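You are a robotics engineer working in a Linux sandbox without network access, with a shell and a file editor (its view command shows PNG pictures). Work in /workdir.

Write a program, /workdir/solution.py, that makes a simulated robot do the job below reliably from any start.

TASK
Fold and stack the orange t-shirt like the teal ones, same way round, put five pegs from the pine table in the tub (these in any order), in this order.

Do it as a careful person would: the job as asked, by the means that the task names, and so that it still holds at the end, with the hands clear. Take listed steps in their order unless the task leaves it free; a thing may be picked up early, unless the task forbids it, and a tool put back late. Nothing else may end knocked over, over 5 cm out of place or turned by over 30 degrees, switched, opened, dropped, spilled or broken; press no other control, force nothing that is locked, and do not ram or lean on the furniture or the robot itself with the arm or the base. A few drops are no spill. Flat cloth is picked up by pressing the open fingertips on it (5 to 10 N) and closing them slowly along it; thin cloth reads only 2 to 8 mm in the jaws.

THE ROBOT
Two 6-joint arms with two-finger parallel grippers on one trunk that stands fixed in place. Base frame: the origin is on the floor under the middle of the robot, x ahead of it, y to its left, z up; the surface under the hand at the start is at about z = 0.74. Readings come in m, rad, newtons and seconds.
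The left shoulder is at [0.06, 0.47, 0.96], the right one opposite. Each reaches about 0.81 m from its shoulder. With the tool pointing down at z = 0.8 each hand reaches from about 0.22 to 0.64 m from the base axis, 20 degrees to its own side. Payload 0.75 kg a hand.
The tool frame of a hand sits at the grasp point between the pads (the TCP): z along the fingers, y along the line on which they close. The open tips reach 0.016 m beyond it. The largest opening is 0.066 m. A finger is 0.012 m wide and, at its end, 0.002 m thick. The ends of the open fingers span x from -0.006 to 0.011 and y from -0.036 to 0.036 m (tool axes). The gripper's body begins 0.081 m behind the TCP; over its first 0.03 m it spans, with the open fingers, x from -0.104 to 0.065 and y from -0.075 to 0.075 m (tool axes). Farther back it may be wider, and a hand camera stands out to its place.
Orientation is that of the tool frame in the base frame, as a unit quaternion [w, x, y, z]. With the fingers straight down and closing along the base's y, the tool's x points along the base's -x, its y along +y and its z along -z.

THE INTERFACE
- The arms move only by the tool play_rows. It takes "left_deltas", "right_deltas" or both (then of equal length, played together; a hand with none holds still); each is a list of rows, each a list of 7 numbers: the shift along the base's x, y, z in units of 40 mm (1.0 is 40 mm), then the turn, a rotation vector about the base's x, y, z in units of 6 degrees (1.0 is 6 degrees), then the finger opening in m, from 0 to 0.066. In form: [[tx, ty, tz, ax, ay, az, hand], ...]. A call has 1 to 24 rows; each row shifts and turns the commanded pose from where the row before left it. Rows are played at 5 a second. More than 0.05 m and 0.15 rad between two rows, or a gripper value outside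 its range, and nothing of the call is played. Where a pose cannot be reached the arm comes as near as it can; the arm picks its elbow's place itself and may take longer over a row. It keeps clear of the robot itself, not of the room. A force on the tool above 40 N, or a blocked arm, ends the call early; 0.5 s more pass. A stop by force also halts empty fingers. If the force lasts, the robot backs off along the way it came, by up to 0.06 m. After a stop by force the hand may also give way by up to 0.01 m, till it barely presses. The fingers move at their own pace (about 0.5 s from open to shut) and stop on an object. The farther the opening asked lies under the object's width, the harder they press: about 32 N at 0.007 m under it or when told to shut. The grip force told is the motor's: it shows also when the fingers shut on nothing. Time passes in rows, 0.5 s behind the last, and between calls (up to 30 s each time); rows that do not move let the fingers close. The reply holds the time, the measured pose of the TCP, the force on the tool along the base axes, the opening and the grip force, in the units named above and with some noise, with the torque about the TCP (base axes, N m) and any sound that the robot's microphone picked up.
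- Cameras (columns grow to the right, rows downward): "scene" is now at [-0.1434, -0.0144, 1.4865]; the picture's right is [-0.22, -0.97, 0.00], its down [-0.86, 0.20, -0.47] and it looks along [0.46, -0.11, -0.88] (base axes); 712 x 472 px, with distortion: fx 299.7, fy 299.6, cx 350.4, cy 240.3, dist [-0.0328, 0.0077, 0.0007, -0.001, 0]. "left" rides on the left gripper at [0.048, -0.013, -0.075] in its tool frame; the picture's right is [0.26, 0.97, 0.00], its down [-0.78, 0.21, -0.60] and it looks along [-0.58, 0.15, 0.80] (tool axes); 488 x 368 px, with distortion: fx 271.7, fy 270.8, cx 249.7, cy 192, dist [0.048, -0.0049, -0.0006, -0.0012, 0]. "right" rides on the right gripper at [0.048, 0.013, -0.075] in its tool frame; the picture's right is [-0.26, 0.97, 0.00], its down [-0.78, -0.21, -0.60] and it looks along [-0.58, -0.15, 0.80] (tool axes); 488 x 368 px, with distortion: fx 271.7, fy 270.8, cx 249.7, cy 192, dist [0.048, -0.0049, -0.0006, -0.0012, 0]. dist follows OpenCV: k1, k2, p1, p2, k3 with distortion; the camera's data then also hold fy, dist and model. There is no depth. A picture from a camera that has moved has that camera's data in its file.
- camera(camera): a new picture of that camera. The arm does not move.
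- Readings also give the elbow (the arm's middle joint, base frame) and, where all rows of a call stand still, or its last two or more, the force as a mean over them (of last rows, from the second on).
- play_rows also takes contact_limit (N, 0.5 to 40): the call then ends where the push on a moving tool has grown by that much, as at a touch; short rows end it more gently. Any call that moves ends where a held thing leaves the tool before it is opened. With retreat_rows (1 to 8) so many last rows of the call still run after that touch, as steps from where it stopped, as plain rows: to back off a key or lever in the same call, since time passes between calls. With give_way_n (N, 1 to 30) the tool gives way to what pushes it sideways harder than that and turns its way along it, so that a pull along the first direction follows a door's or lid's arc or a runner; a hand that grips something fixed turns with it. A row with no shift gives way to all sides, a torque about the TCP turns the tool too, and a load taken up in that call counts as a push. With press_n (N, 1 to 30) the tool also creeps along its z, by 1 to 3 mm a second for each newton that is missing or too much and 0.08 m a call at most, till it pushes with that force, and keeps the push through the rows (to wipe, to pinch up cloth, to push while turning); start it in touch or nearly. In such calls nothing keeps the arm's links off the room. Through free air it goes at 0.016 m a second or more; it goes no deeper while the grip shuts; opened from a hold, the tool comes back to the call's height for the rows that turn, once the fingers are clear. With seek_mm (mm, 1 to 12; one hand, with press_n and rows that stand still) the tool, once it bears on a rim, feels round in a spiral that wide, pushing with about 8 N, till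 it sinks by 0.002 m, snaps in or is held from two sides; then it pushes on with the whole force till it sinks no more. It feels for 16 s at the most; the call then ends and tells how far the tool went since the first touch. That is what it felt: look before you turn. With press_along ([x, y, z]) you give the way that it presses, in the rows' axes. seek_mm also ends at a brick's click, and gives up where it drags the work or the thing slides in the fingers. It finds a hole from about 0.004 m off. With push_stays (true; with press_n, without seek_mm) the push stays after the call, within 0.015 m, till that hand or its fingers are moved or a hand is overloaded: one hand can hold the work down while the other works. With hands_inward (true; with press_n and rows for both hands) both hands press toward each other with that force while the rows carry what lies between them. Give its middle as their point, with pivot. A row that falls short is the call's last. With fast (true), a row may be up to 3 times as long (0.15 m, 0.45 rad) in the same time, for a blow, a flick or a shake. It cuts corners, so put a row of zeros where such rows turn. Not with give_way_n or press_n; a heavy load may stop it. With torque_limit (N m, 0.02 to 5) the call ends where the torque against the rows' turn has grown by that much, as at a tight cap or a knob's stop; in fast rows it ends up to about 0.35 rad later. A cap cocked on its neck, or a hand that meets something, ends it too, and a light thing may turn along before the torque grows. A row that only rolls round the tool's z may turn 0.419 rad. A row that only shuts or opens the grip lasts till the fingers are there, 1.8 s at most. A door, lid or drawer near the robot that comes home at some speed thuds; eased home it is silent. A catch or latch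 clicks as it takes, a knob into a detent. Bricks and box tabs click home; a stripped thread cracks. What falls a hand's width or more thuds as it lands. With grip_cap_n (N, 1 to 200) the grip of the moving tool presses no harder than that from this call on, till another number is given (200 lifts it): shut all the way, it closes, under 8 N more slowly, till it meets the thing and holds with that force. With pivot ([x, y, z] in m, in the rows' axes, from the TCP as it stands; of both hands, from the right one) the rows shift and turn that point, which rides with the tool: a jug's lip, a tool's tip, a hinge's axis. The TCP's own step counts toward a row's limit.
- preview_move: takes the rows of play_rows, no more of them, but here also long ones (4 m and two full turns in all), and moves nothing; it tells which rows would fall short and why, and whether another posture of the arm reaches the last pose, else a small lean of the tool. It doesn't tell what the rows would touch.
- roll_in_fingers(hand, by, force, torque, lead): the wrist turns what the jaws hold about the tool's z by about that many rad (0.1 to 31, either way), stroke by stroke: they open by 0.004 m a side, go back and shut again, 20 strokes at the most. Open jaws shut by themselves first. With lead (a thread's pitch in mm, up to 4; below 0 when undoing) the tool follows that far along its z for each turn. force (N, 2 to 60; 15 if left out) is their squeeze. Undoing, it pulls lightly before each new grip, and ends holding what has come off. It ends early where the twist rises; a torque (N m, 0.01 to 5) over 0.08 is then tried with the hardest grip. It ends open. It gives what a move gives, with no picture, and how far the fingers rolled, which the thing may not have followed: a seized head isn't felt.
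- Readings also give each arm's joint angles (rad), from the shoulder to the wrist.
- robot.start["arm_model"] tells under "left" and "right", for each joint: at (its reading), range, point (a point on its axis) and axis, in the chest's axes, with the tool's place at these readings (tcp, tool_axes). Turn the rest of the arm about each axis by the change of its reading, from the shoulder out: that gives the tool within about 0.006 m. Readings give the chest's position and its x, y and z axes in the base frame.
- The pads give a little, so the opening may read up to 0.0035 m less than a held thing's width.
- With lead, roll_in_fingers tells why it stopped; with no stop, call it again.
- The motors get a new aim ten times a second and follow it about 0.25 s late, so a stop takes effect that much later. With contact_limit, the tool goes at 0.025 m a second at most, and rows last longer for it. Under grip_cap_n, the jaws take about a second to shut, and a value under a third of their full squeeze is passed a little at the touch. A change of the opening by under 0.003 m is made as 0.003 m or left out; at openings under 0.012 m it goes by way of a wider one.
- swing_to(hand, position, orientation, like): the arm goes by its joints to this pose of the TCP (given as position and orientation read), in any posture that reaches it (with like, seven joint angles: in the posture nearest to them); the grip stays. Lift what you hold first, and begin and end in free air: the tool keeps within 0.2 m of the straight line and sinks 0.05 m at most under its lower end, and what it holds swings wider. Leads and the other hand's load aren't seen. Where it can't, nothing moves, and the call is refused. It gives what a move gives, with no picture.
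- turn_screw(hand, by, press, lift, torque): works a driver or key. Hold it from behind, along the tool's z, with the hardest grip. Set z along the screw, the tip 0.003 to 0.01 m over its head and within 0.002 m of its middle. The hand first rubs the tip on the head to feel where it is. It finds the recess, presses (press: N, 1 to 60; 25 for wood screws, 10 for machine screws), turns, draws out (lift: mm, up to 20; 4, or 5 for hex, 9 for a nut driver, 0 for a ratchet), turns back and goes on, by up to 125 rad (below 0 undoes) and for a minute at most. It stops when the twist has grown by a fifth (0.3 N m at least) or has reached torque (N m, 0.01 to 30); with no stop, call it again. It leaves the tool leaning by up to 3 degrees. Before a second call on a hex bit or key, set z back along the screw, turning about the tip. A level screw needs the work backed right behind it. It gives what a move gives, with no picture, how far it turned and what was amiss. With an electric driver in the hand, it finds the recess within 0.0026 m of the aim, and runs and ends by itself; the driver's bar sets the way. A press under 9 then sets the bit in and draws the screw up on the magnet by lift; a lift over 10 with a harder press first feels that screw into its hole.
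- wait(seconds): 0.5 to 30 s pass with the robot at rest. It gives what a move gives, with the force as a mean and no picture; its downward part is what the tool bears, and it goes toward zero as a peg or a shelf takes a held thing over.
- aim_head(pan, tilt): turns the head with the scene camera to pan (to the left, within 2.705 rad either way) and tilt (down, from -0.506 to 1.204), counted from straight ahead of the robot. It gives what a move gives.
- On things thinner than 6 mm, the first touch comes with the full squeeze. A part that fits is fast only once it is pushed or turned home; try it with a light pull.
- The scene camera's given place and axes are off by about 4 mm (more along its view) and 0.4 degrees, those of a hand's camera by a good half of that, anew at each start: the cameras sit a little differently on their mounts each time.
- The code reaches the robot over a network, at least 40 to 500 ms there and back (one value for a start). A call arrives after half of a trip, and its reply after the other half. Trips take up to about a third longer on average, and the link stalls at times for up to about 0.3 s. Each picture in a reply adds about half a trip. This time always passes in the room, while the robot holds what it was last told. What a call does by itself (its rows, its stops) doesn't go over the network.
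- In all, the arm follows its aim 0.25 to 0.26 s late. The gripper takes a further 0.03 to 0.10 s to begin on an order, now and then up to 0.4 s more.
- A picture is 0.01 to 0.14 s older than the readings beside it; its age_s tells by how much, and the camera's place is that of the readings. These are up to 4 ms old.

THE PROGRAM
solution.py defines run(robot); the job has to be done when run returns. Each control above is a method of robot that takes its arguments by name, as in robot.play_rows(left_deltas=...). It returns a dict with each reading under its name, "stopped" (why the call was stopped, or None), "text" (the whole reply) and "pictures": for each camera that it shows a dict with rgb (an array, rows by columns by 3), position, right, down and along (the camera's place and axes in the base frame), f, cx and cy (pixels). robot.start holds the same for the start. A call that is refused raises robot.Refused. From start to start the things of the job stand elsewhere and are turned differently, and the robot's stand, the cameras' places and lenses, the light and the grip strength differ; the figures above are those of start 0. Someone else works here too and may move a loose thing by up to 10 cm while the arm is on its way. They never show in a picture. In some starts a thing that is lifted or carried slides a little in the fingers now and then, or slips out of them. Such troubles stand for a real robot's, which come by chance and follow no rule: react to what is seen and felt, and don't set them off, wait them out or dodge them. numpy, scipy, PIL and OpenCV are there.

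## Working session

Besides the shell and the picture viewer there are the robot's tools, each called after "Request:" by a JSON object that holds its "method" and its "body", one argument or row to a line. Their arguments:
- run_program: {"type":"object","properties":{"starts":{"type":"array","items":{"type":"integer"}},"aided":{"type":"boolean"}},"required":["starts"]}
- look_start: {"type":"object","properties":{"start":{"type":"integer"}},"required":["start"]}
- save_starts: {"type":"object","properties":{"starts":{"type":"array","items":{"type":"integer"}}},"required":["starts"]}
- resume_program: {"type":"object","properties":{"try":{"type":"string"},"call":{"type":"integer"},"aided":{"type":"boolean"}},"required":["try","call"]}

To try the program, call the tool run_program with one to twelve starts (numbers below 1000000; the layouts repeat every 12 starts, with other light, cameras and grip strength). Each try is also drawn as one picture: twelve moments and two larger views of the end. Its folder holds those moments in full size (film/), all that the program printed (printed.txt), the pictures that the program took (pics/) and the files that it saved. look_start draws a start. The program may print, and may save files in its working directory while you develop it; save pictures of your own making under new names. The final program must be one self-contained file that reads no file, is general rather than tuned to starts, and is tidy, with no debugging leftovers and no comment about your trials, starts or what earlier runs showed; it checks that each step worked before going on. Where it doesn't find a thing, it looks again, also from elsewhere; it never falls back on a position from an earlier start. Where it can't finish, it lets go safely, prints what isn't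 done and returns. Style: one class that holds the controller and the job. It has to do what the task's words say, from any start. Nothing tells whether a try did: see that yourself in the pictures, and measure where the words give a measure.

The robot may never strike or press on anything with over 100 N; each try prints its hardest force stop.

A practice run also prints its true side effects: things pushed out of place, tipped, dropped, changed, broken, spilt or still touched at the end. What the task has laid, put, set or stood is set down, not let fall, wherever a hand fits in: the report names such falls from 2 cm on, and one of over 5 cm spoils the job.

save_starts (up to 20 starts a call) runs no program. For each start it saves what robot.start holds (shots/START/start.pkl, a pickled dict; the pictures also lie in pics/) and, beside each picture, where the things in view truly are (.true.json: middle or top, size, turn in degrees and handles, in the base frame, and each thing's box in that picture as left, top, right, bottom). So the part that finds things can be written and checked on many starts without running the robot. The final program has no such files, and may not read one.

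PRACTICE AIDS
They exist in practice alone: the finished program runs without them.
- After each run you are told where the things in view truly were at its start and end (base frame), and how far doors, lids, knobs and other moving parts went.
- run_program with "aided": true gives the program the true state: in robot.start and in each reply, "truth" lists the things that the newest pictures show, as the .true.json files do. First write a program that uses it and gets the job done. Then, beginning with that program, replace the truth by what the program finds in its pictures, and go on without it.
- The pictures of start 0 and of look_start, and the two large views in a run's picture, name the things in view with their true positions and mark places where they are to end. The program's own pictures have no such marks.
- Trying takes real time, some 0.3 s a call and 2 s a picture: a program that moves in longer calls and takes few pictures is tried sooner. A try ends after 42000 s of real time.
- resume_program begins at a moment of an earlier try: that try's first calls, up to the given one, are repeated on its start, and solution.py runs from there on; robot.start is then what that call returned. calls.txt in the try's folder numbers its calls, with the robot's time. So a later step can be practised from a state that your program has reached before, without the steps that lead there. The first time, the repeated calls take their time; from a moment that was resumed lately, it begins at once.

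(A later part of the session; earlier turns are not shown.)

```bash
cd /workdir; RES=0.0016 python3 sn.py pics/b.png 015 all strip 6; grep -vE "^park|SHIRT" runs/015_start9/log.txt | cut -c1-115
```

```text
9 {'H': (0.035, 0.05), 'bow': (-0.025, 0), 'w': 0.032}
   FIND #3 scene orange (0.197,-0.089)@5.6 mid (0.533,-0.056) [0.0, 0.0] 0.88 0.78
pinch     #4 t=8/6 r tip=[0.515,-0.272,0.024] lag=[10,1,1] L=0 F=[5,1,4] o=31.9 g=0 
   PEEK #5 right orange (11.8,1.7)
pinch     #6 t=9/8 r tip=[0.533,-0.273,0.023] lag=[4,3,-2] L=1 F=[-2,0,6] o=31.9 g=0 
press     #7 t=11/19 r tip=[0.54,-0.27,0.002] lag=[1,3,-7] L=1 F=[-16,-8,9] o=32.2 g=0 
press     #8 t=11/35 r tip=[0.542,-0.27,0.002] lag=[-1,2,-10] L=2 F=[-11,-5,13] o=32.2 g=1 
pinch     #9 t=14/101 r tip=[0.546,-0.256,0.001] lag=[2,3,-10] L=1 F=[-18,-10,11] o=5.6 g=4 
fold_side #10 t=17/189 r tip=[0.531,-0.056,0.014] lag=[9,5,6] L=33 F=[-16,-19,7] o=3.1 g=32 
fold_side #11 t=19/217 r tip=[0.53,-0.058,0.015] lag=[10,6,9] L=33 F=[4,6,-4] o=12.0 g=0 
fold_side #12 t=20/245 r tip=[0.545,0.001,0.056] lag=[8,7,13] L=43 F=[2,3,-9] o=12.0 g=0 
   FIND #14 scene orange (0.202,-0.097)@7.9 mid (0.537,-0.051) [-25.0, 45.0] 0.86 0.7
slide     #15 t=29/278 r tip=[0.548,-0.052,0.032] lag=[11,4,8] L=19 F=[6,4,6] o=19.6 g=0 
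press     #16 t=30/287 r tip=[0.566,-0.05,0.009] lag=[2,6,2] L=20 F=[-12,-9,5] o=19.9 g=0 
press     #17 t=31/298 r tip=[0.567,-0.049,0.007] lag=[1,5,-1] L=20 F=[-23,-19,8] o=19.9 g=0 
slide     #18 t=33/325 r tip=[0.552,-0.143,0.007] lag=[7,5,0] L=20 F=[17,13,-3] o=19.6 g=0 
slide     #19 t=34/337 r tip=[0.556,-0.143,0.064] lag=[3,6,6] L=20 F=[-3,-1,-8] o=19.6 g=0 
slide     #20 t=37/342 r tip=[0.298,-0.091,0.044] lag=[7,7,-4] L=2 F=[2,4,5] o=19.6 g=0 
press     #21 t=38/345 r tip=[0.31,-0.082,0.006] lag=[0,4,-6] L=2 F=[-9,-12,4] o=19.6 g=0 
press     #22 t=39/351 r tip=[0.311,-0.081,0.002] lag=[-1,3,-6] L=2 F=[-7,-8,6] o=19.6 g=0 
slide     #23 t=41/383 r tip=[0.297,-0.18,0.002] lag=[4,6,-6] L=2 F=[9,12,-5] o=19.9 g=0 
slide     #24 t=42/394 r tip=[0.304,-0.177,0.075] lag=[-2,4,-5] L=3 F=[-1,0,-10] o=19.6 g=0 
   FIND #26 scene orange (0.184,-0.210)@10.8 mid (0.516,-0.147) [-17.0, 32.0] 0.85 0.71
pinch     #27 t=51/401 r tip=[0.439,0.052,0.017] lag=[9,6,8] L=22 F=[4,5,5] o=31.6 g=0 
   PEEK #28 right orange (6.3,13.9)
pinch     #29 t=52/405 r tip=[0.448,0.07,0.016] lag=[7,2,5] L=22 F=[-14,-24,6] o=31.6 g=0 
press     #30 t=53/414 r tip=[0.46,0.073,0.007] lag=[0,0,-7] L=23 F=[-17,-22,10] o=31.6 g=0 
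press     #31 t=54/422 r tip=[0.461,0.074,0.007] lag=[-2,-1,-11] L=24 F=[-17,-21,12] o=31.6 g=0 
pinch     #32 t=57/440 r tip=[0.466,0.063,0.006] lag=[4,-3,-11] L=24 F=[11,19,4] o=3.9 g=9 
fold_side #33 t=60/464 r tip=[0.512,-0.146,0.03] lag=[6,9,2] L=35 F=[-19,-8,4] o=3.6 g=8 
fold_side #34 t=62/472 r tip=[0.513,-0.145,0.03] lag=[6,8,4] L=35 F=[0,-1,1] o=11.5 g=0 
fold_side #35 t=63/480 r tip=[0.543,-0.195,0.074] lag=[4,4,4] L=36 F=[-3,1,-8] o=11.5 g=0 
   FIND #37 scene orange (0.183,-0.218)@12.6 mid (0.512,-0.144) [-8.0, 13.0, 0.0] 0.83 0.71
watch     #38 t=69/484 r tip=[0.35,-0.207,0.368] lag=[-2,-1,-6] L=22 F=[-17,-12,-13] o=66.1 g=0 
   SNAP strip 39 (0.183,-0.218)@12.6
```

View /workdir/pics/b.png

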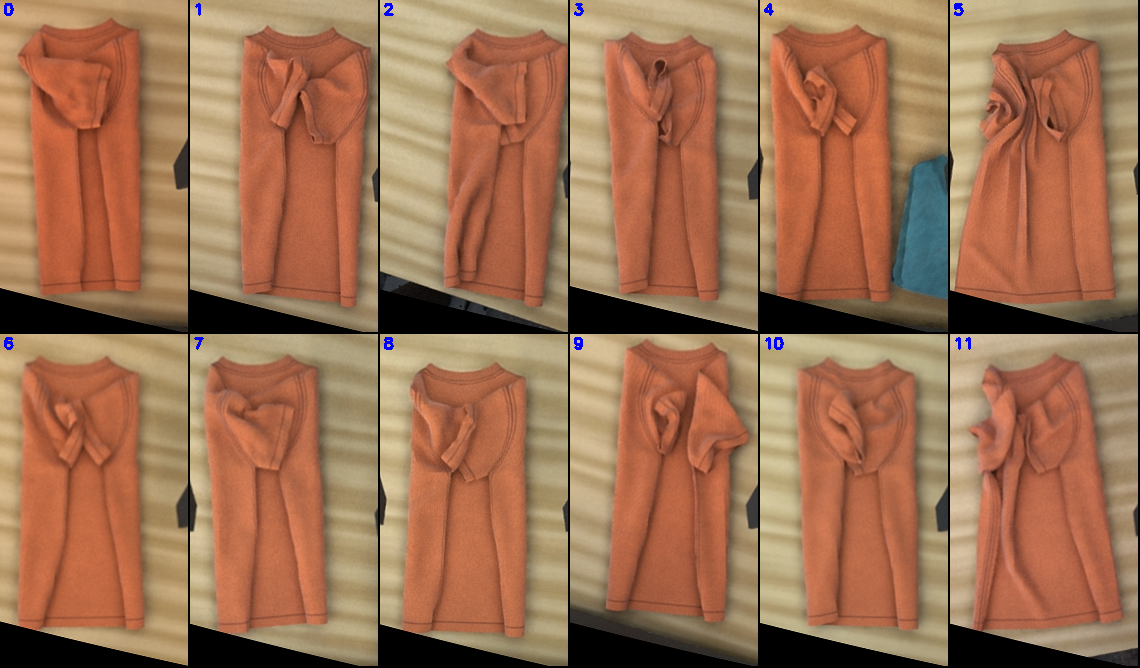

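```bash
cd /workdir && ls && ls src && wc -l src/*.py && cat src/a_base.py
```

```text
colstat.py
dev
dry.py
ends.py
ev.py
grips.py
lg.py
lib.py
mk.py
mont.py
pics
pv.py
runs
shots
sn.py
snaps.py
solution.py
src
start0
t1.py
t2.py
t3.py
a_base.py
b_shirt.py
c_pegs.py
v12.py
v13.py
v14.py
v15.py
z_dev.py
  426 src/a_base.py
  311 src/b_shirt.py
   97 src/c_pegs.py
   13 src/v12.py
   11 src/v13.py
   14 src/v14.py
    8 src/v15.py
   68 src/z_dev.py
  948 total
"""Fold the orange t-shirt, stack it on the teal pile, then put five pegs in the tub.

Points and directions on the table are complex numbers (x + iy in the base frame) and heights
count from the table top. A frame is (origin, direction); on the shirt the real axis runs from the
hem to the collar. A hand's pose is (fingertip position, rotation, opening).
"""
import re

import cv2
import numpy as np
from scipy.spatial.transform import Rotation

TABLE = 0.74
HANDS = ('left', 'right')
SIDE = {'left': 1, 'right': -1}
SHOULDER = {'left': 0.06 + 0.47j, 'right': 0.06 - 0.47j}
SHOULDER_Z, UPPER_ARM, FOREARM, WRIST_TO_TIP, TCP_TO_TIP = 0.96, 0.3059, 0.2999, 0.2157, 0.016
OPEN = 0.066
# How far friction keeps the wrist, the elbow, the shoulder and the waist behind their commands (rad).
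PLAY = np.array([0.01, 0.017, 0.017, 0.007])
DOWN = Rotation.from_matrix(np.diag([-1.0, 1.0, -1.0]))

# The left half of the flat shirt's outline, from the middle of the hem to the middle of the neck.
HEM, ARMPIT, CUFF_LOW, CUFF_HIGH = 0.1665j, 0.268 + 0.1665j, 0.253 + 0.203j, 0.347 + 0.257j
SEAM, NECK_SIDE, NECK = 0.41 + 0.142j, 0.452 + 0.055j, 0.435 + 0j
FLAT = np.array([0, HEM, ARMPIT, CUFF_LOW, CUFF_HIGH, SEAM, NECK_SIDE, NECK])
# The folded shirt: half its width, its length, its far corner, and the height of the pile.
HALF_WIDTH, LENGTH, CORNER, PILE_TOP = 0.0945, 0.229, 0.433, 0.042
CREASE, MIDDLE = NECK_SIDE.real - LENGTH, NECK_SIDE.real - LENGTH / 2
# The left half of the outline with that side folded in, and with the hem folded up too.
STRIP = np.array([0, 1j * HALF_WIDTH, CORNER + 1j * HALF_WIDTH, NECK_SIDE, NECK])
PACKET = STRIP + [CREASE, CREASE, 0, 0, 0]
PEG_LENGTH, PEG_WIDTH, PEG_HEIGHT = 0.072, 0.022, 0.016
TUB_SIDE, TUB_HEIGHT = 0.11, 0.045
TUB = TUB_SIDE / 2 * np.array([-1 + 1j, 1 + 1j, 1 - 1j, -1 - 1j, -1 + 1j])


def unit(z):
    return z / np.abs(z)


def dot(a, b):
    return (a * np.conj(b)).real


def mirror(z, side):
    return np.real(z) + 1j * side * np.imag(z)


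def place(frame, z):
    return frame[0] + frame[1] * z


def local(frame, z):
    return (z - frame[0]) / frame[1]


def xyz(z, height):
    return np.stack(np.broadcast_arrays(np.real(z), np.imag(z), TABLE + np.asarray(height)), -1)


def flat(point):
    return point[..., 0] + 1j * point[..., 1]


def tool(facing, lean=0j):
    """Fingers down and closing across `facing`, then tilted by |lean| rad to point along `lean`."""
    return (Rotation.from_rotvec([np.imag(lean), -np.real(lean), 0])
            * Rotation.from_euler('z', np.angle(facing)) * DOWN)


def posture(rotation):
    """The facing and the lean from which `tool` makes this rotation."""
    fingers = rotation.apply([0, 0, 1])
    lean = flat(fingers) / np.sinc(np.arccos(min(1, -fingers[2])) / np.pi)
    return -flat((DOWN * tool(1, lean).inv() * rotation).apply([1, 0, 0])), lean


def joints(hand, tip, rotation):
    """Angles, places and axes of the wrist, the elbow, the shoulder and the waist for a pose."""
    shoulder, fingers = xyz(SHOULDER[hand], SHOULDER_Z - TABLE), rotation.apply([0, 0, 1])
    wrist = tip - WRIST_TO_TIP * fingers
    span, out = np.linalg.norm(wrist - shoulder), unit(flat(wrist - shoulder))
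    bend = np.arccos(min(1, (UPPER_ARM ** 2 + span ** 2 - FOREARM ** 2) / (2 * UPPER_ARM * span)))
    pitch = np.arccos((wrist - shoulder)[2] / span) - bend
    elbow = shoulder + UPPER_ARM * np.array([out.real * np.sin(pitch), out.imag * np.sin(pitch), np.cos(pitch)])
    hinge, level = np.cross(wrist - elbow, fingers), [-out.imag, out.real, 0]
    angles = [np.arctan2(np.linalg.norm(hinge), (wrist - elbow) @ fingers), 2 * bend, pitch, np.angle(out)]
    axes = [hinge / (np.linalg.norm(hinge) + 1e-3), level, level, [0, 0, 1]]
    return np.array(angles), [wrist, elbow, shoulder, shoulder], np.array(axes)


def between(hand, a, b, f):
    """The pose at a share of the way between two others; the wrist never turns through its stop."""
    yaws, leans = [], []
    for tip, rotation, _ in (a, b):
        (facing, lean), outward = posture(rotation), flat(tip) - SHOULDER[hand]
        yaws.append(np.angle(outward) + np.angle(facing / outward))
        leans.append(lean)
    return a[0] + f * (b[0] - a[0]), tool(np.exp(1j * np.dot(yaws, [1 - f, f])), np.dot(leans, [1 - f, f])), b[2]


def border(corners, step=0.012):
    """Points along a line of corners, with the normals to its left."""
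    points, normals = [], []
    for a, b in zip(corners[:-1], corners[1:]):
        n = max(1, int(abs(b - a) / step))
        points += [a + (b - a) * (k + 0.5) / n for k in range(n)]
        normals += [1j * unit(b - a)] * n
    return np.array(points), np.array(normals)


def both_sides(left, right=None):
    """The whole outline from its left half and its right half (given as on the left)."""
    return np.r_[left, np.conj(left if right is None else right)[-2::-1]]


def half(corners, side):
    """A piece of the left outline, or the same piece of the right one."""
    return mirror(np.array(corners), side)[::side]


def packet_slack(points, normals):
    """A folded shirt may be wider and longer than it should."""
    return [np.abs(normals.imag) > 0.99, np.abs(normals.imag) < 0.99]


class Job:
    def __init__(self, robot):
        self.robot = robot
        self.state = robot.start
        self.command = {hand: (*self.measured(hand), OPEN) for hand in HANDS}
        self.sent = dict(self.command)
        self.lead = {hand: np.zeros(4) for hand in HANDS}
        self.wood = {}
        for camera, picture in robot.start['pictures'].items():
            self.develop(camera, picture)

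    # ------------------------------------------------------------------ arms

    def measured(self, hand):
        w, x, y, z = self.state[hand + '_orientation']
        rotation = Rotation.from_quat([x, y, z, w])
        return self.state[hand + '_position'] + rotation.apply([0, 0, TCP_TO_TIP]), rotation

    def lag(self, hand):
        """How far the soft arm has stayed behind its command."""
        return self.command[hand][0] - self.measured(hand)[0]

    def opening(self, hand):
        return self.state[hand + '_opening']

    def shifted(self, hand, by=0j, up=0.0, opening=None):
        tip, rotation, now = self.command[hand]
        return tip + [np.real(by), np.imag(by), up], rotation, now if opening is None else opening

    @staticmethod
    def reaches(hand, tip, rotation):
        wrist, elbow, shoulder, _ = joints(hand, tip, rotation)[0]
        return wrist < 2.12 and elbow > 0.62 and shoulder < 1.38

    def lean_for(self, hand, point, heights, lean=0j, along=None):
        """`lean`, with as much added outward (or along a given line) as the arm needs to get there."""
        outward = unit(point - SHOULDER[hand])
        way = outward if along is None else along * np.sign(dot(along, outward))
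        for _ in range(90):
            rotation = tool(1, lean)
            if all(self.reaches(hand, xyz(point, h), rotation) for h in heights):
                break
            lean = lean + 0.02 * way
            lean *= min(1, 0.85 / max(abs(lean), 1e-6))
        return lean

    def aim(self, hand, point, height, facing, opening, lean=0j):
        lean = self.lean_for(hand, point, (height, height - 0.012), lean)
        return xyz(point, height), tool(facing, lean), opening

    def steps(self, paths, step):
        """Cuts the hands' ways through their poses into rows that they take together.

        A row holds for each hand the pose wanted, the pose to send and the joints' lead: each joint
        is sent ahead, the way it moves, by as much as its friction will hold it back.
        """
        def advance(hand, state, pose):
            angles, pivots, axes = joints(hand, *pose[:2])
            lead = np.clip(state[2] + 3 * (angles - joints(hand, *state[0][:2])[0]), -PLAY, PLAY)
            tip, rotation, opening = pose
            for pivot, turn in zip(pivots, Rotation.from_rotvec(axes * lead[:, None])):
                tip, rotation = pivot + turn.apply(tip - pivot), turn * rotation
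            return pose, (tip, rotation, opening), lead

        def short_enough(a, b):
            return (np.linalg.norm(b[0][0] - a[0][0]) <= step + 1e-6 and np.linalg.norm(b[1][0] - a[1][0]) < 0.047
                    and (b[1][1] * a[1][1].inv()).magnitude() < 0.148)

        rows = [{hand: (self.command[hand], self.sent[hand], self.lead[hand]) for hand in paths}]
        for poses in zip(*paths.values()):
            first, done, stride = rows[-1], 0.0, 1.0
            while done < 1:
                f = min(1.0, done + stride)
                row = {hand: advance(hand, rows[-1][hand], between(hand, first[hand][0], pose, f))
                       for hand, pose in zip(paths, poses)}
                if stride < 1e-3 or all(short_enough(rows[-1][hand], row[hand]) for hand in paths):
                    rows.append(row)
                    done, stride = f, stride * 1.4
                else:
                    stride *= 0.8
        return rows[1:]

    def deltas(self, paths):
        arguments = {}
        for hand, path in paths.items():
            poses = [self.sent[hand], *path]
            tcp = [tip - rotation.apply([0, 0, TCP_TO_TIP]) for tip, rotation, _ in poses]
            arguments[hand + '_deltas'] = [
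                np.r_[(tcp[k + 1] - tcp[k]) / 0.04, (pose[1] * poses[k][1].inv()).as_rotvec() / np.radians(6),
                      pose[2]].tolist() for k, pose in enumerate(path)]
        return arguments

    def move(self, paths, step=0.04, **options):
        """Takes the hands through their poses together. False if they didn't get to the end."""
        rows, misses = self.steps(paths, step), 0
        while rows and misses < 4:
            self.state = self.robot.play_rows(**self.deltas({h: [row[h][1] for row in rows[:24]] for h in paths}), **options)
            short = dict(re.findall(r'(left|right) hand out of reach\D*(\d+)', self.state['text']))
            played = min(24, len(rows), *map(int, short.values()))
            for hand in paths:
                self.command[hand], self.sent[hand], self.lead[hand] = rows[played - 1][hand]
            for hand in paths if self.state['stopped'] else short:
                self.command[hand] = self.sent[hand] = (*self.measured(hand), self.command[hand][2])
                self.lead[hand] = np.zeros(4)
            if self.state['stopped']:
                return False
            rows, misses = rows[played:], misses + bool(short)
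            if short:
                rows = self.steps({hand: [row[hand][0] for row in rows] for hand in paths}, step)
        return not rows

    def settle(self, *hands):
        """Makes up for the lag, so that the hands come to where they were sent."""
        self.move({hand: [(self.command[hand][0] + np.clip(self.lag(hand), -0.03, 0.03), *self.command[hand][1:])]
                   for hand in hands})

    def possible(self, hand, *poses):
        """Whether the arm gets through these poses, clear of the robot's own body."""
        return 'fall short' not in self.robot.preview_move(**self.deltas({hand: poses}))['text']

    def go(self, hand, *poses, step=0.04, **options):
        return self.move({hand: poses}, step, **options)

    def lifted(self, hand, height):
        """The hand's pose raised to this height, drawn in a little if the arm is stretched."""
        tip, rotation, opening = self.command[hand]
        point = flat(tip)
        while not self.reaches(hand, xyz(point, height), rotation) and abs(point - SHOULDER[hand]) > 0.3:
            point -= 0.005 * unit(point - SHOULDER[hand])
        return xyz(point, max(height, tip[2] - TABLE)), rotation, opening

    def park(self, *hands):
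        self.move({hand: [self.lifted(hand, 0.14), self.aim(hand, 0.26 + 0.48j * SIDE[hand], 0.28, 1, OPEN)]
                   for hand in hands}, 0.045)

    def watch(self, hand, point, height, distance, facing=1):
        """A hand camera's picture of a place, from as nearly above as the arm can get."""
        side = SIDE[hand]
        for tilt in np.arange(0, 1.2, 0.04):
            rotation = tool(facing, facing * (-0.47 - 0.11j * side) + tilt * unit(point - SHOULDER[hand]))
            camera = xyz(point, height) - distance * rotation.apply([-0.45, 0.11 * side, 0.886])
            tip = camera - rotation.apply([0.048, -0.013 * side, -0.091])
            if self.reaches(hand, tip, rotation):
                break
        self.go(hand, self.lifted(hand, 0.14), (tip, rotation, OPEN), step=0.045)
        return self.photo(hand)

    @staticmethod
    def stiffness(hand, point):
        return 1400 * (0.47 / np.clip(abs(point - SHOULDER[hand]), 0.24, 0.6)) ** 1.5

    def press(self, targets, force):
        """Sets the fingertips down from just above: targets gives each hand's point and height."""
        self.move({hand: [(xyz(point, height + 0.002 - force / self.stiffness(hand, point)) + self.lag(hand) * [0.8, 0.8, 1],
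                           *self.command[hand][1:])] for hand, (point, height) in targets.items()}, 0.012)
        for _ in range(4):
            missing = {hand: force + 5 - self.state[hand + '_contact_force'][2] for hand in targets}
            deeper = {hand: np.clip(need / self.stiffness(hand, targets[hand][0]), -0.004, 0.006)
                      for hand, need in missing.items() if not -8 < need < 3}
            if not deeper:
                break
            self.move({hand: [self.shifted(hand, up=-depth)] for hand, depth in deeper.items()})

    # ------------------------------------------------------------------ cameras

    def develop(self, camera, picture):
        """Adds 'tone': redness, blueness and brightness of each pixel against the bare table."""
        rgb = cv2.GaussianBlur(picture['rgb'].astype(np.float32), (0, 0), 0.6 if camera == 'scene' else 1.0) + 4
        red, blue, light = np.log(rgb[..., 0] / rgb[..., 1]), np.log(rgb[..., 2] / rgb[..., 1]), rgb.mean(-1)
        wood = (blue < -0.14) & (red > -0.05) & (red < 0.32) & (light > 0.4 * np.percentile(light, 90))
        if wood.mean() > 0.05:
            self.wood[camera] = [np.median(channel[wood]) for channel in (red, blue, light)]
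        red0, blue0, light0 = self.wood.get(camera, (0.14, -0.29, np.percentile(light, 80)))
        return dict(picture, camera=camera, tone=np.dstack([red - red0, blue - blue0, light / light0]).astype(np.float32))

    def photo(self, camera):
        return self.develop(camera, self.robot.camera(camera=camera)['pictures'][camera])

    @staticmethod
    def sample(view, points, height):
        """The tones that the picture shows at a 2-D array of table points; black where it has none."""
        ray = xyz(points, height) - view['position']
        depth = np.maximum(ray @ view['along'], 1e-3)
        x, y = ray @ view['right'] / depth, ray @ view['down'] / depth
        k1, k2, p1, p2, k3 = view['dist']
        r = np.minimum(x * x + y * y, 3)
        gain = 1 + r * (k1 + r * (k2 + r * k3))
        column = view['f'] * (x * gain + 2 * p1 * x * y + p2 * (r + 2 * x * x)) + view['cx']
        row = view['fy'] * (y * gain + p1 * (r + 2 * y * y) + 2 * p2 * x * y) + view['cy']
        tone = cv2.remap(view['tone'], column.astype(np.float32), row.astype(np.float32), cv2.INTER_LINEAR,
                         borderValue=(-0.15, 0.3, 0))
        return tone[..., 0], tone[..., 1], tone[..., 2]

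    def colour(self, view, name, points, height):
        """How much each point has of that colour (1 is all of it), and whether anything hides it."""
        red, blue, light = self.sample(view, points, height)
        amount = {'orange': red / 0.4,
                  'teal': np.minimum(-red / 0.66, (0.95 - blue) / 0.4),
                  'blue': np.minimum(blue - 0.25, -2.5 * red) / 0.6,
                  'white': np.minimum(np.minimum(blue / 0.27, (0.6 - blue) / 0.27), light / 1.1)}[name]
        hidden = (light < 0.12) | (light < 0.6) & (blue > 0.16) & (red > -0.35)
        return amount, hidden

    def edges(self, view, name, points, normals, height, reach):
        """How far along each normal the colour ends; NaN where no clear edge is seen."""
        pitch, clear = (0.001, 7) if view['camera'] == 'scene' else (0.0005, 8)
        t = np.arange(-reach - clear * pitch, reach + clear * pitch, pitch)
        amount, hidden = self.colour(view, name, points[:, None] + t * normals[:, None], np.reshape(height, (-1, 1)))
        found = np.full(len(points), np.nan)
        for i, (a, unseen) in enumerate(zip(amount, hidden)):
            drops = np.nonzero((a[clear:-clear - 1] >= 0.5) & (a[clear + 1:-clear] < 0.5))[0] + clear
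            for k in sorted(drops, key=lambda j: abs(t[j])):
                if ((a[k - clear:k - 3] > 0.6).all() and (a[k + 4:k + clear + 1] < 0.45).all()
                        and not unseen[k + 4:k + clear + 1].any()):
                    found[i] = t[k] + pitch * (a[k] - 0.5) / (a[k] - a[k + 1])
                    break
        return found

    @staticmethod
    def skyline(view, points, normals, low, high):
        """The height at which the camera sees an edge: its foot if it faces the camera, else its top."""
        toward = dot(normals, flat(np.array(view['position'])) - points) / (view['position'][2] - TABLE)
        return np.interp(toward, [-0.15, 0.15], [high, low])

    @staticmethod
    def solve(design, gaps, damping):
        weights = np.ones(len(gaps))
        for _ in range(8):
            x = np.linalg.solve((design.T * weights) @ design + np.diag(damping), (design.T * weights) @ gaps)
            weights = 1 / (1 + ((design @ x - gaps) / 0.003) ** 2)
        return x

    def fit(self, view, name, frame, corners, heights, slack=lambda points, normals: []):
        """Fits an outline to the picture. `slack` gives ways in which it may swell along its normals.

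        Returns the frame, how far it swelled in each way, and the share of the outline that matched.
        """
        points, normals = border(corners)
        swell = np.reshape(slack(points, normals), (-1, len(points))).T.astype(float)
        sizes, match = np.zeros(swell.shape[1]), 0.0
        for reach in (0.045, 0.03, 0.02, 0.012, 0.012):
            p, n = place(frame, points + normals * (swell @ sizes)), frame[1] * normals
            gaps = self.edges(view, name, p, n, self.skyline(view, p, n, *heights), reach)
            seen, centre = ~np.isnan(gaps), p.mean()
            if seen.sum() < 8:
                return frame, sizes, 0.0
            design = np.c_[n.real, n.imag, dot(1j * (p - centre), n), swell][seen]
            x = self.solve(design, gaps[seen], [0.05, 0.05, 5e-4] + [0.05] * len(sizes))
            turn = np.exp(1j * x[2])
            frame = (centre + x[0] + 1j * x[1] + (frame[0] - centre) * turn, frame[1] * turn)
            sizes, match = sizes + x[3:], (np.abs(design @ x - gaps[seen]) < 0.007).sum() / len(points)
        return frame, sizes, match

    def peek(self, hand, name, corners, heights, reach=0.03):
        """How far a piece of outline near the fingers lies from where it is expected, or None."""
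        view = self.photo(hand)
        points, normals = border(corners, 0.005)
        offset = 0j
        for span in (reach, 0.012):
            gaps = self.edges(view, name, points + offset, normals, self.skyline(view, points, normals, *heights), span)
            seen = ~np.isnan(gaps)
            if seen.sum() < 5:
                return None
            offset += complex(*self.solve(np.c_[normals.real, normals.imag][seen], gaps[seen], [0.2, 0.2]))
        return offset

    @staticmethod
    def grid(centre, half_x, half_y, pitch):
        """Table points as an image: rows run along x, columns along y."""
        return centre + np.arange(-half_x, half_x, pitch)[:, None] + 1j * np.arange(-half_y, half_y, pitch)

    def mask(self, view, name, points, height):
        """1 where the points have that colour, -1 where they have another, 0 where they are hidden."""
        amount, hidden = self.colour(view, name, points, height)
        return np.where(hidden, 0, np.where(amount > 0.5, 1, -1)).astype(np.float32)

    @staticmethod
    def search(mask, points, corners, turns, rim=0):
        """The frame that lays an outline best on the mask, and how well (1 at best).

        Colour within `rim` pixels around the outline counts against it.
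        """
        pitch = (points[1, 0] - points[0, 0]).real
        centre = complex(corners.real.max() + corners.real.min(), 0) / 2
        size = int(np.abs(corners - centre).max() / pitch) + rim + 2
        inside, outside = np.pad(mask, size), np.pad(np.maximum(mask, 0), size)
        best = (-np.inf, None)
        for direction in np.exp(1j * np.asarray(turns)):
            shape = (corners - centre) * direction / pitch + size * (1 + 1j)
            template = np.zeros((2 * size + 1,) * 2, np.float32)
            cv2.fillPoly(template, [np.round(np.c_[shape.imag, shape.real] * 16).astype(np.int32)], 1, shift=4)
            scores = cv2.matchTemplate(inside, template, cv2.TM_CCORR)
            if rim:
                ring = cv2.dilate(template, np.ones((2 * rim + 1,) * 2)) - template
                scores -= cv2.matchTemplate(outside, ring, cv2.TM_CCORR)
            _, score, _, (column, row) = cv2.minMaxLoc(scores / template.sum())
            if score > best[0]:
                best = (score, (points[row, column] - centre * direction, direction))
        return best[1], best[0]
```

```bash
cd /workdir && cat src/b_shirt.py
```

```text
    # ------------------------------------------------------------------ cloth handling

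    def pinch(self, grips, force=9):
        """Presses open fingers on the cloth and shuts them. Returns where each hand found its place.

        A grip holds: point, height, facing, lean, width, inward (toward the finger that stays put),
        and outline with its heights (a piece of the cloth's edge to aim by). None if that isn't there.
        """
        def above(grip, rise, offset=0j):
            return (xyz(grip['point'] + offset, grip['height'] + rise), tool(grip['facing'], grip['lean']), grip['width'])

        low = {hand: grip['heights'][1] + 0.02 for hand, grip in grips.items()}
        self.move({hand: [self.aim(hand, g['point'], 0.15, g['facing'], g['width'], g['lean']),
                          above(g, low[hand] + 0.04), above(g, low[hand])] for hand, g in grips.items()})
        offsets = {hand: self.peek(hand, 'orange', g['outline'], g['heights']) for hand, g in grips.items()}
        if None in offsets.values():
            return None
        if max(map(abs, offsets.values())) > 0.004:
            self.move({hand: [above(g, low[hand] + 0.012, offsets[hand]), above(g, low[hand] - 0.004, offsets[hand])]
                       for hand, g in grips.items()})
        self.press({hand: (g['point'] + offsets[hand], g['height']) for hand, g in grips.items()}, force)
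        self.note('pressed', grips)
        paths = {}
        for hand, grip in grips.items():
            tip, rotation, width = self.command[hand]
            across = rotation.apply([0, width / 2, 0])
            across = np.r_[across[:2] * np.sign(dot(flat(across), grip['inward'])) * grip['anchor'], -abs(across[2])]
            paths[hand] = [(tip + f * across, rotation, width * (1 - f) * (width * (1 - f) > 0.0124))
                           for f in (0.16, 0.32, 0.48, 0.64, 0.8, 0.92, 1, 1, 1, 1)]
        self.move(paths, **self.V['cap'])
        return offsets

    def let_go(self, *hands, opening=0.03):
        """Opens the fingers and draws them back along their length."""
        self.move({hand: [self.shifted(hand, opening=opening)] for hand in hands})
        paths = {}
        for hand in hands:
            tip, rotation, _ = self.command[hand]
            paths[hand] = [(tip - rotation.apply([0, 0, 0.06]), rotation, opening)]
        self.move(paths, 0.025)

    def slide(self, hand, start, goal, facing, turn, width, height):
        """Drags something over the table under the pressed fingertips."""
        lean = self.lean_for(hand, max(start, goal, key=lambda z: abs(z - SHOULDER[hand])), (height - 0.02, 0.06))
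        self.go(hand, self.aim(hand, start, 0.12, facing, width, lean),
                *[(xyz(start, height + rise), tool(facing, lean), width) for rise in (0.07, 0.035)])
        self.press({hand: (start, height)}, 4)
        self.go(hand, (xyz(goal, self.command[hand][0][2] - TABLE), tool(facing * turn, lean), width),
                step=0.015, **self.V['sl'])
        self.go(hand, self.lifted(hand, 0.07))

    # ------------------------------------------------------------------ the shirt

    def survey(self):
        self.park(*HANDS)
        return self.photo('scene')

    def find(self, view, name, corners, heights, slack=lambda points, normals: [], near=None):
        """Searches the table for an outline, or the neighbourhood of a frame, and fits it there."""
        if near is None:
            turns, points = np.arange(-48, 49, 6), self.grid(0.52 - 0.15j, 0.36, 0.7, 0.006)
        else:
            middle = place(near, (corners.real.min() + corners.real.max()) / 2)
            turns, points = np.degrees(np.angle(near[1])) + np.arange(-28, 29, 4), self.grid(middle, 0.36, 0.4, 0.006)
        frame, cover = self.search(self.mask(view, name, points, np.mean(heights)), points, corners, np.radians(turns))
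        frame, sizes, match = self.fit(view, name, frame, corners, heights, slack)
        return frame, sizes, cover, match

    def find_shirt(self, view, done):
        """The frame of the shirt, of which the sides in `done` are folded in."""
        halves = [STRIP if side in done else FLAT for side in (1, -1)]

        def slack(points, normals):
            on = [(normals.imag * side > 0.99) & (side in done) for side in (1, -1)]
            if len(done) < 2:
                return [on[1], on[1] * (1 - points.real / CORNER)]
            return [on[0] | on[1], (on[0] | on[1]) * (1 - points.real / CORNER), normals.real < -0.99]

        return self.find(view, 'orange', both_sides(*halves), (0.003, 0.008 if done else 0.004), slack)

    def find_packet(self, view, near, base=0.0):
        return self.find(view, 'orange', both_sides(PACKET), (base + 0.008, base + 0.02), packet_slack, near)

    def find_pile(self, view, near=None):
        return self.find(view, 'teal', both_sides(PACKET), (0.008, 0.034), packet_slack, near)

    def cuff_grip(self, frame, side):
        V = self.V
        inward = mirror(0.5 - 0.866j, side)
        point = place(frame, mirror(CUFF_LOW + V['at'] * (CUFF_HIGH - CUFF_LOW), side) + inward * (V['w'] / 2 + V['in']))
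        facing = frame[1] * inward * 1j * side
        return dict(point=point, height=0.002, facing=facing, width=V['w'], inward=frame[1] * inward, anchor=V['anchor'],
                    lean=self.lean_for('right', point, (-0.015, 0.06), along=facing), heights=(0.003, 0.003),
                    outline=place(frame, half([0.2 + HEM, ARMPIT, CUFF_LOW, CUFF_HIGH], side)))

    def fold_side(self, frame, side):
        """Pinches a cuff and lays that side of the shirt over its back."""
        V = self.V
        grip = self.cuff_grip(frame, side)
        offsets = self.pinch({'right': grip})
        if offsets is None or self.opening('right') < 0.0012:
            self.let_go('right')
            return False
        frame = (frame[0] + offsets['right'], frame[1])
        held = local(frame, grip['point'] + offsets['right'] + grip['inward'] * grip['width'] / 2)
        goal = place(frame, np.conj(held) + 2j * side * V['line'] + V['du'] + (0 if V['anchor'] else 0.008j * side))
        start, over = flat(self.command['right'][0]), -1j * side * frame[1]
        top, end = V['H'][side > 0], V['end'][side > 0]
        turn = np.angle(frame[1] ** 2 / grip['facing'] ** 2)
        path = [(xyz(start, 0.015), self.command['right'][1], 0)]
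        for f in (0.05, 0.12, 0.2, 0.3, 0.42, 0.55, 0.7, 0.85, 1):
            point = start + (goal - start) * f + frame[1] * V['bow'][side > 0] * np.sin(np.pi * f)
            height = np.interp(f, [0, 0.12, 0.3, 0.55, 1], [0.015, 0.8 * top, top, top, end])
            path.append(self.aim('right', point, height, grip['facing'] * np.exp(1j * turn * f), 0,
                                 grip['lean'] * (1 - f) - over * V['lean'] * f))
        carried = self.go('right', *path, step=0.047)
        self.go('right', self.shifted('right', up=0.7 * np.clip(self.lag('right')[2], -0.012, 0.012), opening=V['ro']))
        sweep = V['sweep'] * over * np.exp(1j * side * V['sdir'])
        facing, height = grip['facing'] * np.exp(1j * turn), self.command['right'][0][2] - TABLE
        self.go('right', self.aim('right', goal + sweep, height + 0.004, facing, V['ro'], -over * V['lean']),
                self.aim('right', goal + 1.1 * sweep, height + 0.045, facing, V['ro'], -over * V['lean']), step=0.025)
        return carried

    def shift_strip(self, frame, goal):
        """Slides the shoulders and then the hem to their new places."""
        for at, pivot in ((0.36, 0.10), (0.10, 0.36)):
            start, target = place(frame, at), place(goal, at)
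            direction = unit((target - place(frame, pivot)) / (at - pivot))
            if abs(target - start) > 0.012:
                self.slide('right', start, target, frame[1] * 1j, direction / frame[1], 0.02, 0.005)
                frame = (target - direction * at, direction)

    def hem_grip(self, frame, hand, corner):
        V, side = self.V, SIDE[hand]
        inward = -1j * side * frame[1]
        point = place(frame, corner + V['hu']) + inward * (V['hL'] - V['hw'] / 2)
        lean = self.lean_for(hand, point, (-0.01, 0.07), 0.44 * inward, along=inward)
        edge = corner.real + 1j * abs(corner.imag)
        return dict(point=point, height=0.002 + V['hw'] / 2 * np.sin(abs(lean)), facing=frame[1], width=V['hw'],
                    inward=inward, anchor=V['hanchor'], lean=lean, heights=(0.005, 0.01),
                    outline=place(frame, half([corner.real + 0.02j, edge, edge + 0.07], side)))

    def hem_shift(self, frame):
        """The frame at which the left hand reaches both the hem and the place where it is laid."""
        origin, direction = frame
        origin += direction * max(0, self.V['x0'] - origin.real)
        for _ in range(60):
            laid = origin + direction * (self.V['collar'] - origin.real) / direction.real + direction * (-0.03 + 0.07j)
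            if abs(origin + direction * (0.03 + 0.07j) - SHOULDER['left']) < 0.645 and abs(laid - SHOULDER['left']) < 0.675:
                break
            origin += 0.005j
        return (origin, direction) if abs(origin - frame[0]) > 0.015 else None

    def find_shoulders(self, view, frame, wide):
        """The frame of the part of the strip that lies on the table while the hem is held up."""
        corners = both_sides(STRIP + [0.3, 0.3 + 1j * wide, 1j * wide, 0, 0])
        points = self.grid(place(frame, 0.42), 0.12, 0.2, 0.004)
        found, _ = self.search(self.mask(view, 'orange', points, 0.006), points, corners,
                               np.angle(frame[1]) + np.radians(np.arange(-18, 19, 3)), 5)
        found, _, match = self.fit(view, 'orange', found, corners[1:-1], (0.004, 0.008))
        return found, match

    def fold_hem(self, frame, sizes):
        """Both hands take the hem, draw the shirt nearer and lay the hem on the shoulders."""
        V = self.V
        wide, taper, longer = sizes
        grips = {hand: self.hem_grip(frame, hand, mirror(-np.clip(longer, -0.02, 0.01) + 1j * (HALF_WIDTH + wide + taper), SIDE[hand]))
                 for hand in HANDS}
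        offsets = self.pinch(grips)
        if offsets is None or min(map(self.opening, HANDS)) < 0.0008:
            self.let_go(*HANDS)
            return None
        held = {hand: local(frame, grip['point'] + offsets[hand]).imag - SIDE[hand] * V['slack'] for hand, grip in grips.items()}

        def both(frame, u, height, f):
            return {hand: self.aim(hand, place(frame, u + 1j * held[hand]), height, frame[1], 0,
                                   grip['lean'] * (1 - f) - 0.38j * SIDE[hand] * frame[1] * f) for hand, grip in grips.items()}

        def carry(*stops):
            return self.move({hand: [stop[hand] for stop in stops] for hand in HANDS}, 0.03)

        back = (V['hx'] - frame[0].real) / frame[1].real
        top = np.interp(V['collar'] - V['hx'], [0.22, 0.25, 0.305, 0.33], [0.28, 0.25, 0.22, 0.2])
        good = carry(both(frame, 0.025, 0.035, 0), both(frame, max(back, 0.01), 0.13, 0.1))
        self.settle(*HANDS)
        lags = {hand: self.lag(hand) for hand in HANDS}
        good = good and carry({hand: (pose[0] + lags[hand] * V['comp'], *pose[1:]) for hand, pose in both(frame, back, top, 0.3).items()})
        frame = (place(frame, back + V['collar'] - V['hx'] - NECK.real), frame[1])
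        found, match = self.find_shoulders(self.photo('scene'), frame, wide)
        frame = self.note('top', frame, found, match)
        frame = (place(frame, -1j * V['bias']), frame[1])
        good = good and carry(both(frame, 0.215, 0.19, 0.5), both(frame, 0.305, 0.14, 0.7), both(frame, 0.365, 0.07, 0.9))
        for hand in HANDS:
            self.peek(hand, 'orange', place(frame, half([0.39 + 1j * (HALF_WIDTH + wide), CORNER + 1j * (HALF_WIDTH + wide), NECK_SIDE, NECK], SIDE[hand])), (0.004, 0.008))
        good = good and carry({hand: (pose[0] + self.lag(hand), *pose[1:]) for hand, pose in both(frame, V['ue'], 0.03, 1).items()})
        self.let_go(*HANDS, opening=0.025)
        return frame

    def turn_onto_pile(self, frame, sizes, pile):
        """Takes the folded shirt by its left edge and turns it over, like a page, onto the pile."""
        V = self.V
        half_width, middle = HALF_WIDTH + sizes[0], MIDDLE + V['tu']
        right = -1j * frame[1]
        for scoop, width, depth, anchor in V['tries']:
            point = place(frame, middle + 1j * (half_width - depth + width / 2 * np.cos(scoop)))
            grip = dict(point=point, height=0.003 + width / 2 * np.sin(scoop), facing=frame[1], width=width, inward=right,
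                        anchor=anchor, lean=self.lean_for('right', point, (-0.015, 0.08), right * scoop, frame[1]),
                        outline=place(frame, middle + np.array([-0.08, 0.05]) + 1j * half_width), heights=(0.008, 0.025))
            if self.pinch({'right': grip}, 10) is None:
                return False
            start = flat(self.command['right'][0])
            self.go('right', (xyz(start, 0.02), self.command['right'][1], 0))
            self.note('carry')
            if self.opening('right') > 0.0038 or (scoop, width, depth, anchor) == V['tries'][-1]:
                break
            self.let_go('right', opening=0.05)

        end, via = place(pile, middle - 0.08j), place(pile, middle + 0.2j)
        f = np.linspace(0, 1, 200)
        curve = (1 - f) ** 2 * start + 2 * f * (1 - f) * via + f * f * end
        gone = np.r_[0, np.cumsum(np.abs(np.diff(curve)))]
        total, path = gone[-1], []
        for d in np.linspace(0, total, int(total / 0.03) + 1)[1:]:
            f = min(1, d / 0.3)
            height = np.interp(d, [0, 0.03, 0.06, 0.1, min(total - 0.22, 0.3), total - 0.13, total], [0.02, 0.06, 0.085, 0.1, 0.125, 0.125, 0.068])
            path.append(self.aim('right', np.interp(d, gone, curve), height, frame[1] * (pile[1] / frame[1]) ** f, 0,
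                                 (1 - f) * right * scoop + f * 1j * pile[1] * V['el']))
        n = len(path)
        for i, j in ((0, n // 4), (n // 4, n // 2), (n // 2, n - 2), (n - 2, n)):
            self.go('right', *path[i:j], step=0.047)
            self.note('carry')
        self.let_go('right', opening=0.035)
        return True

    def u_turn(self, frame, sizes, pile):
        V = self.V
        crease = CREASE - sizes[1]
        point = place(frame, crease + V['cL'] - V['cw'] / 2)
        grip = dict(point=point, height=0.004, facing=1j * frame[1], width=V['cw'], inward=frame[1], anchor=0,
                    lean=self.lean_for('right', point, (-0.015, 0.08)),
                    outline=place(frame, crease + np.array([-0.06j, 0.06j])), heights=(0.008, 0.025))
        if self.pinch({'right': grip}, 10) is None:
            return False
        start = flat(self.command['right'][0])
        self.go('right', (xyz(start, 0.02), self.command['right'][1], 0))
        a, b = start + frame[1] * V['run'], place(pile, MIDDLE + V['entry'])
        pull = V['bulge'] * abs(a - b)
        f = np.linspace(0, 1, 200)
        bend = (1 - f) ** 3 * a + 3 * f * (1 - f) ** 2 * (a + pull * frame[1]) + 3 * f * f * (1 - f) * (b + pull * pile[1]) + f ** 3 * b
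        curve = np.r_[start + (a - start) * f[:-1], bend, b + (place(pile, CREASE + 0.015) - b) * f[1:]]
        gone = np.r_[0, np.cumsum(np.abs(np.diff(curve)))]
        total, path, tail = gone[-1], [], a - frame[1] * 0.125
        for d in np.linspace(0, total, int(total / 0.03) + 1)[1:]:
            here = np.interp(d, gone, curve)
            if d > V['run']:
                tail = here - 0.125 * unit(here - tail)
            heading = unit(here - tail) if d > V['run'] else frame[1]
            H = V['uh']
            height = np.interp(d, [0, 0.03, 0.06, 0.1, 0.2, total - 0.25, total - 0.15, total], [0.02, 0.06, 0.085, 0.1, H, max(H, 0.125), 0.125, 0.068])
            path.append(self.aim('right', here, height, 1j * heading, 0, -heading * np.interp(d, [total - 0.3, total], [0, 0.35])))
        n = len(path)
        for i, j in ((0, 9), (9, 14), (14, 19), (19, n - 3), (n - 3, n)):
            self.go('right', *path[i:j], step=0.047)
            self.note('carry')
        self.let_go('right', opening=0.035)
        return True

    def shirt(self):
        V = self.V
        self.state = self.robot.aim_head(pan=-0.2, tilt=0.92)
        view = self.survey()
        frame = self.find_shirt(view, ())[0]
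        self.note('start', frame)
        for side, done in ((-1, (-1,)), (1, (-1, 1))):
            goal = frame
            while abs(self.cuff_grip(goal, side)['point'] - SHOULDER['right']) > 0.685:
                goal = (goal[0] - (0.005 if goal[0].real > 0.235 else 0.005j), goal[1])
            if abs(goal[0] - frame[0]) > 0.018:
                self.shift_strip(frame, goal)
                frame = self.find_shirt(self.survey(), done[:-1])[0]
                self.note('slid', frame)
            for _ in range(3):
                if self.fold_side(frame, side):
                    break
                frame = self.find_shirt(self.survey(), done[:-1])[0]
            frame, sizes, _, _ = self.find_shirt(self.survey(), done)
            self.note('side', frame)
        if V.get('stop') == 'sides':
            return self.note('strip', frame)
        goal = self.hem_shift(frame)
        if goal:
            self.shift_strip(frame, goal)
            frame, sizes, _, _ = self.find_shirt(self.survey(), done)
        self.note('strip', frame)
        for _ in range(3):
            laid = self.fold_hem(frame, sizes)
            view = self.survey()
            if laid:
                break
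            frame, sizes, _, _ = self.find_shirt(view, done)
        else:
            return False
        frame, sizes, _, _ = self.find_packet(view, laid)
        pile = self.find_pile(view)[0]
        self.note('packet', frame)
        self.find_pile(self.watch('right', place(pile, MIDDLE), PILE_TOP, 0.38, pile[1]), pile)
        (self.u_turn if V['flip'] == 'U' else self.turn_onto_pile)(frame, sizes, pile)
        self.find_packet(self.survey(), pile, PILE_TOP)
        self.find_packet(self.watch('right', place(pile, MIDDLE), PILE_TOP, 0.38, pile[1]), pile, PILE_TOP)
        self.note('end', pile)
```

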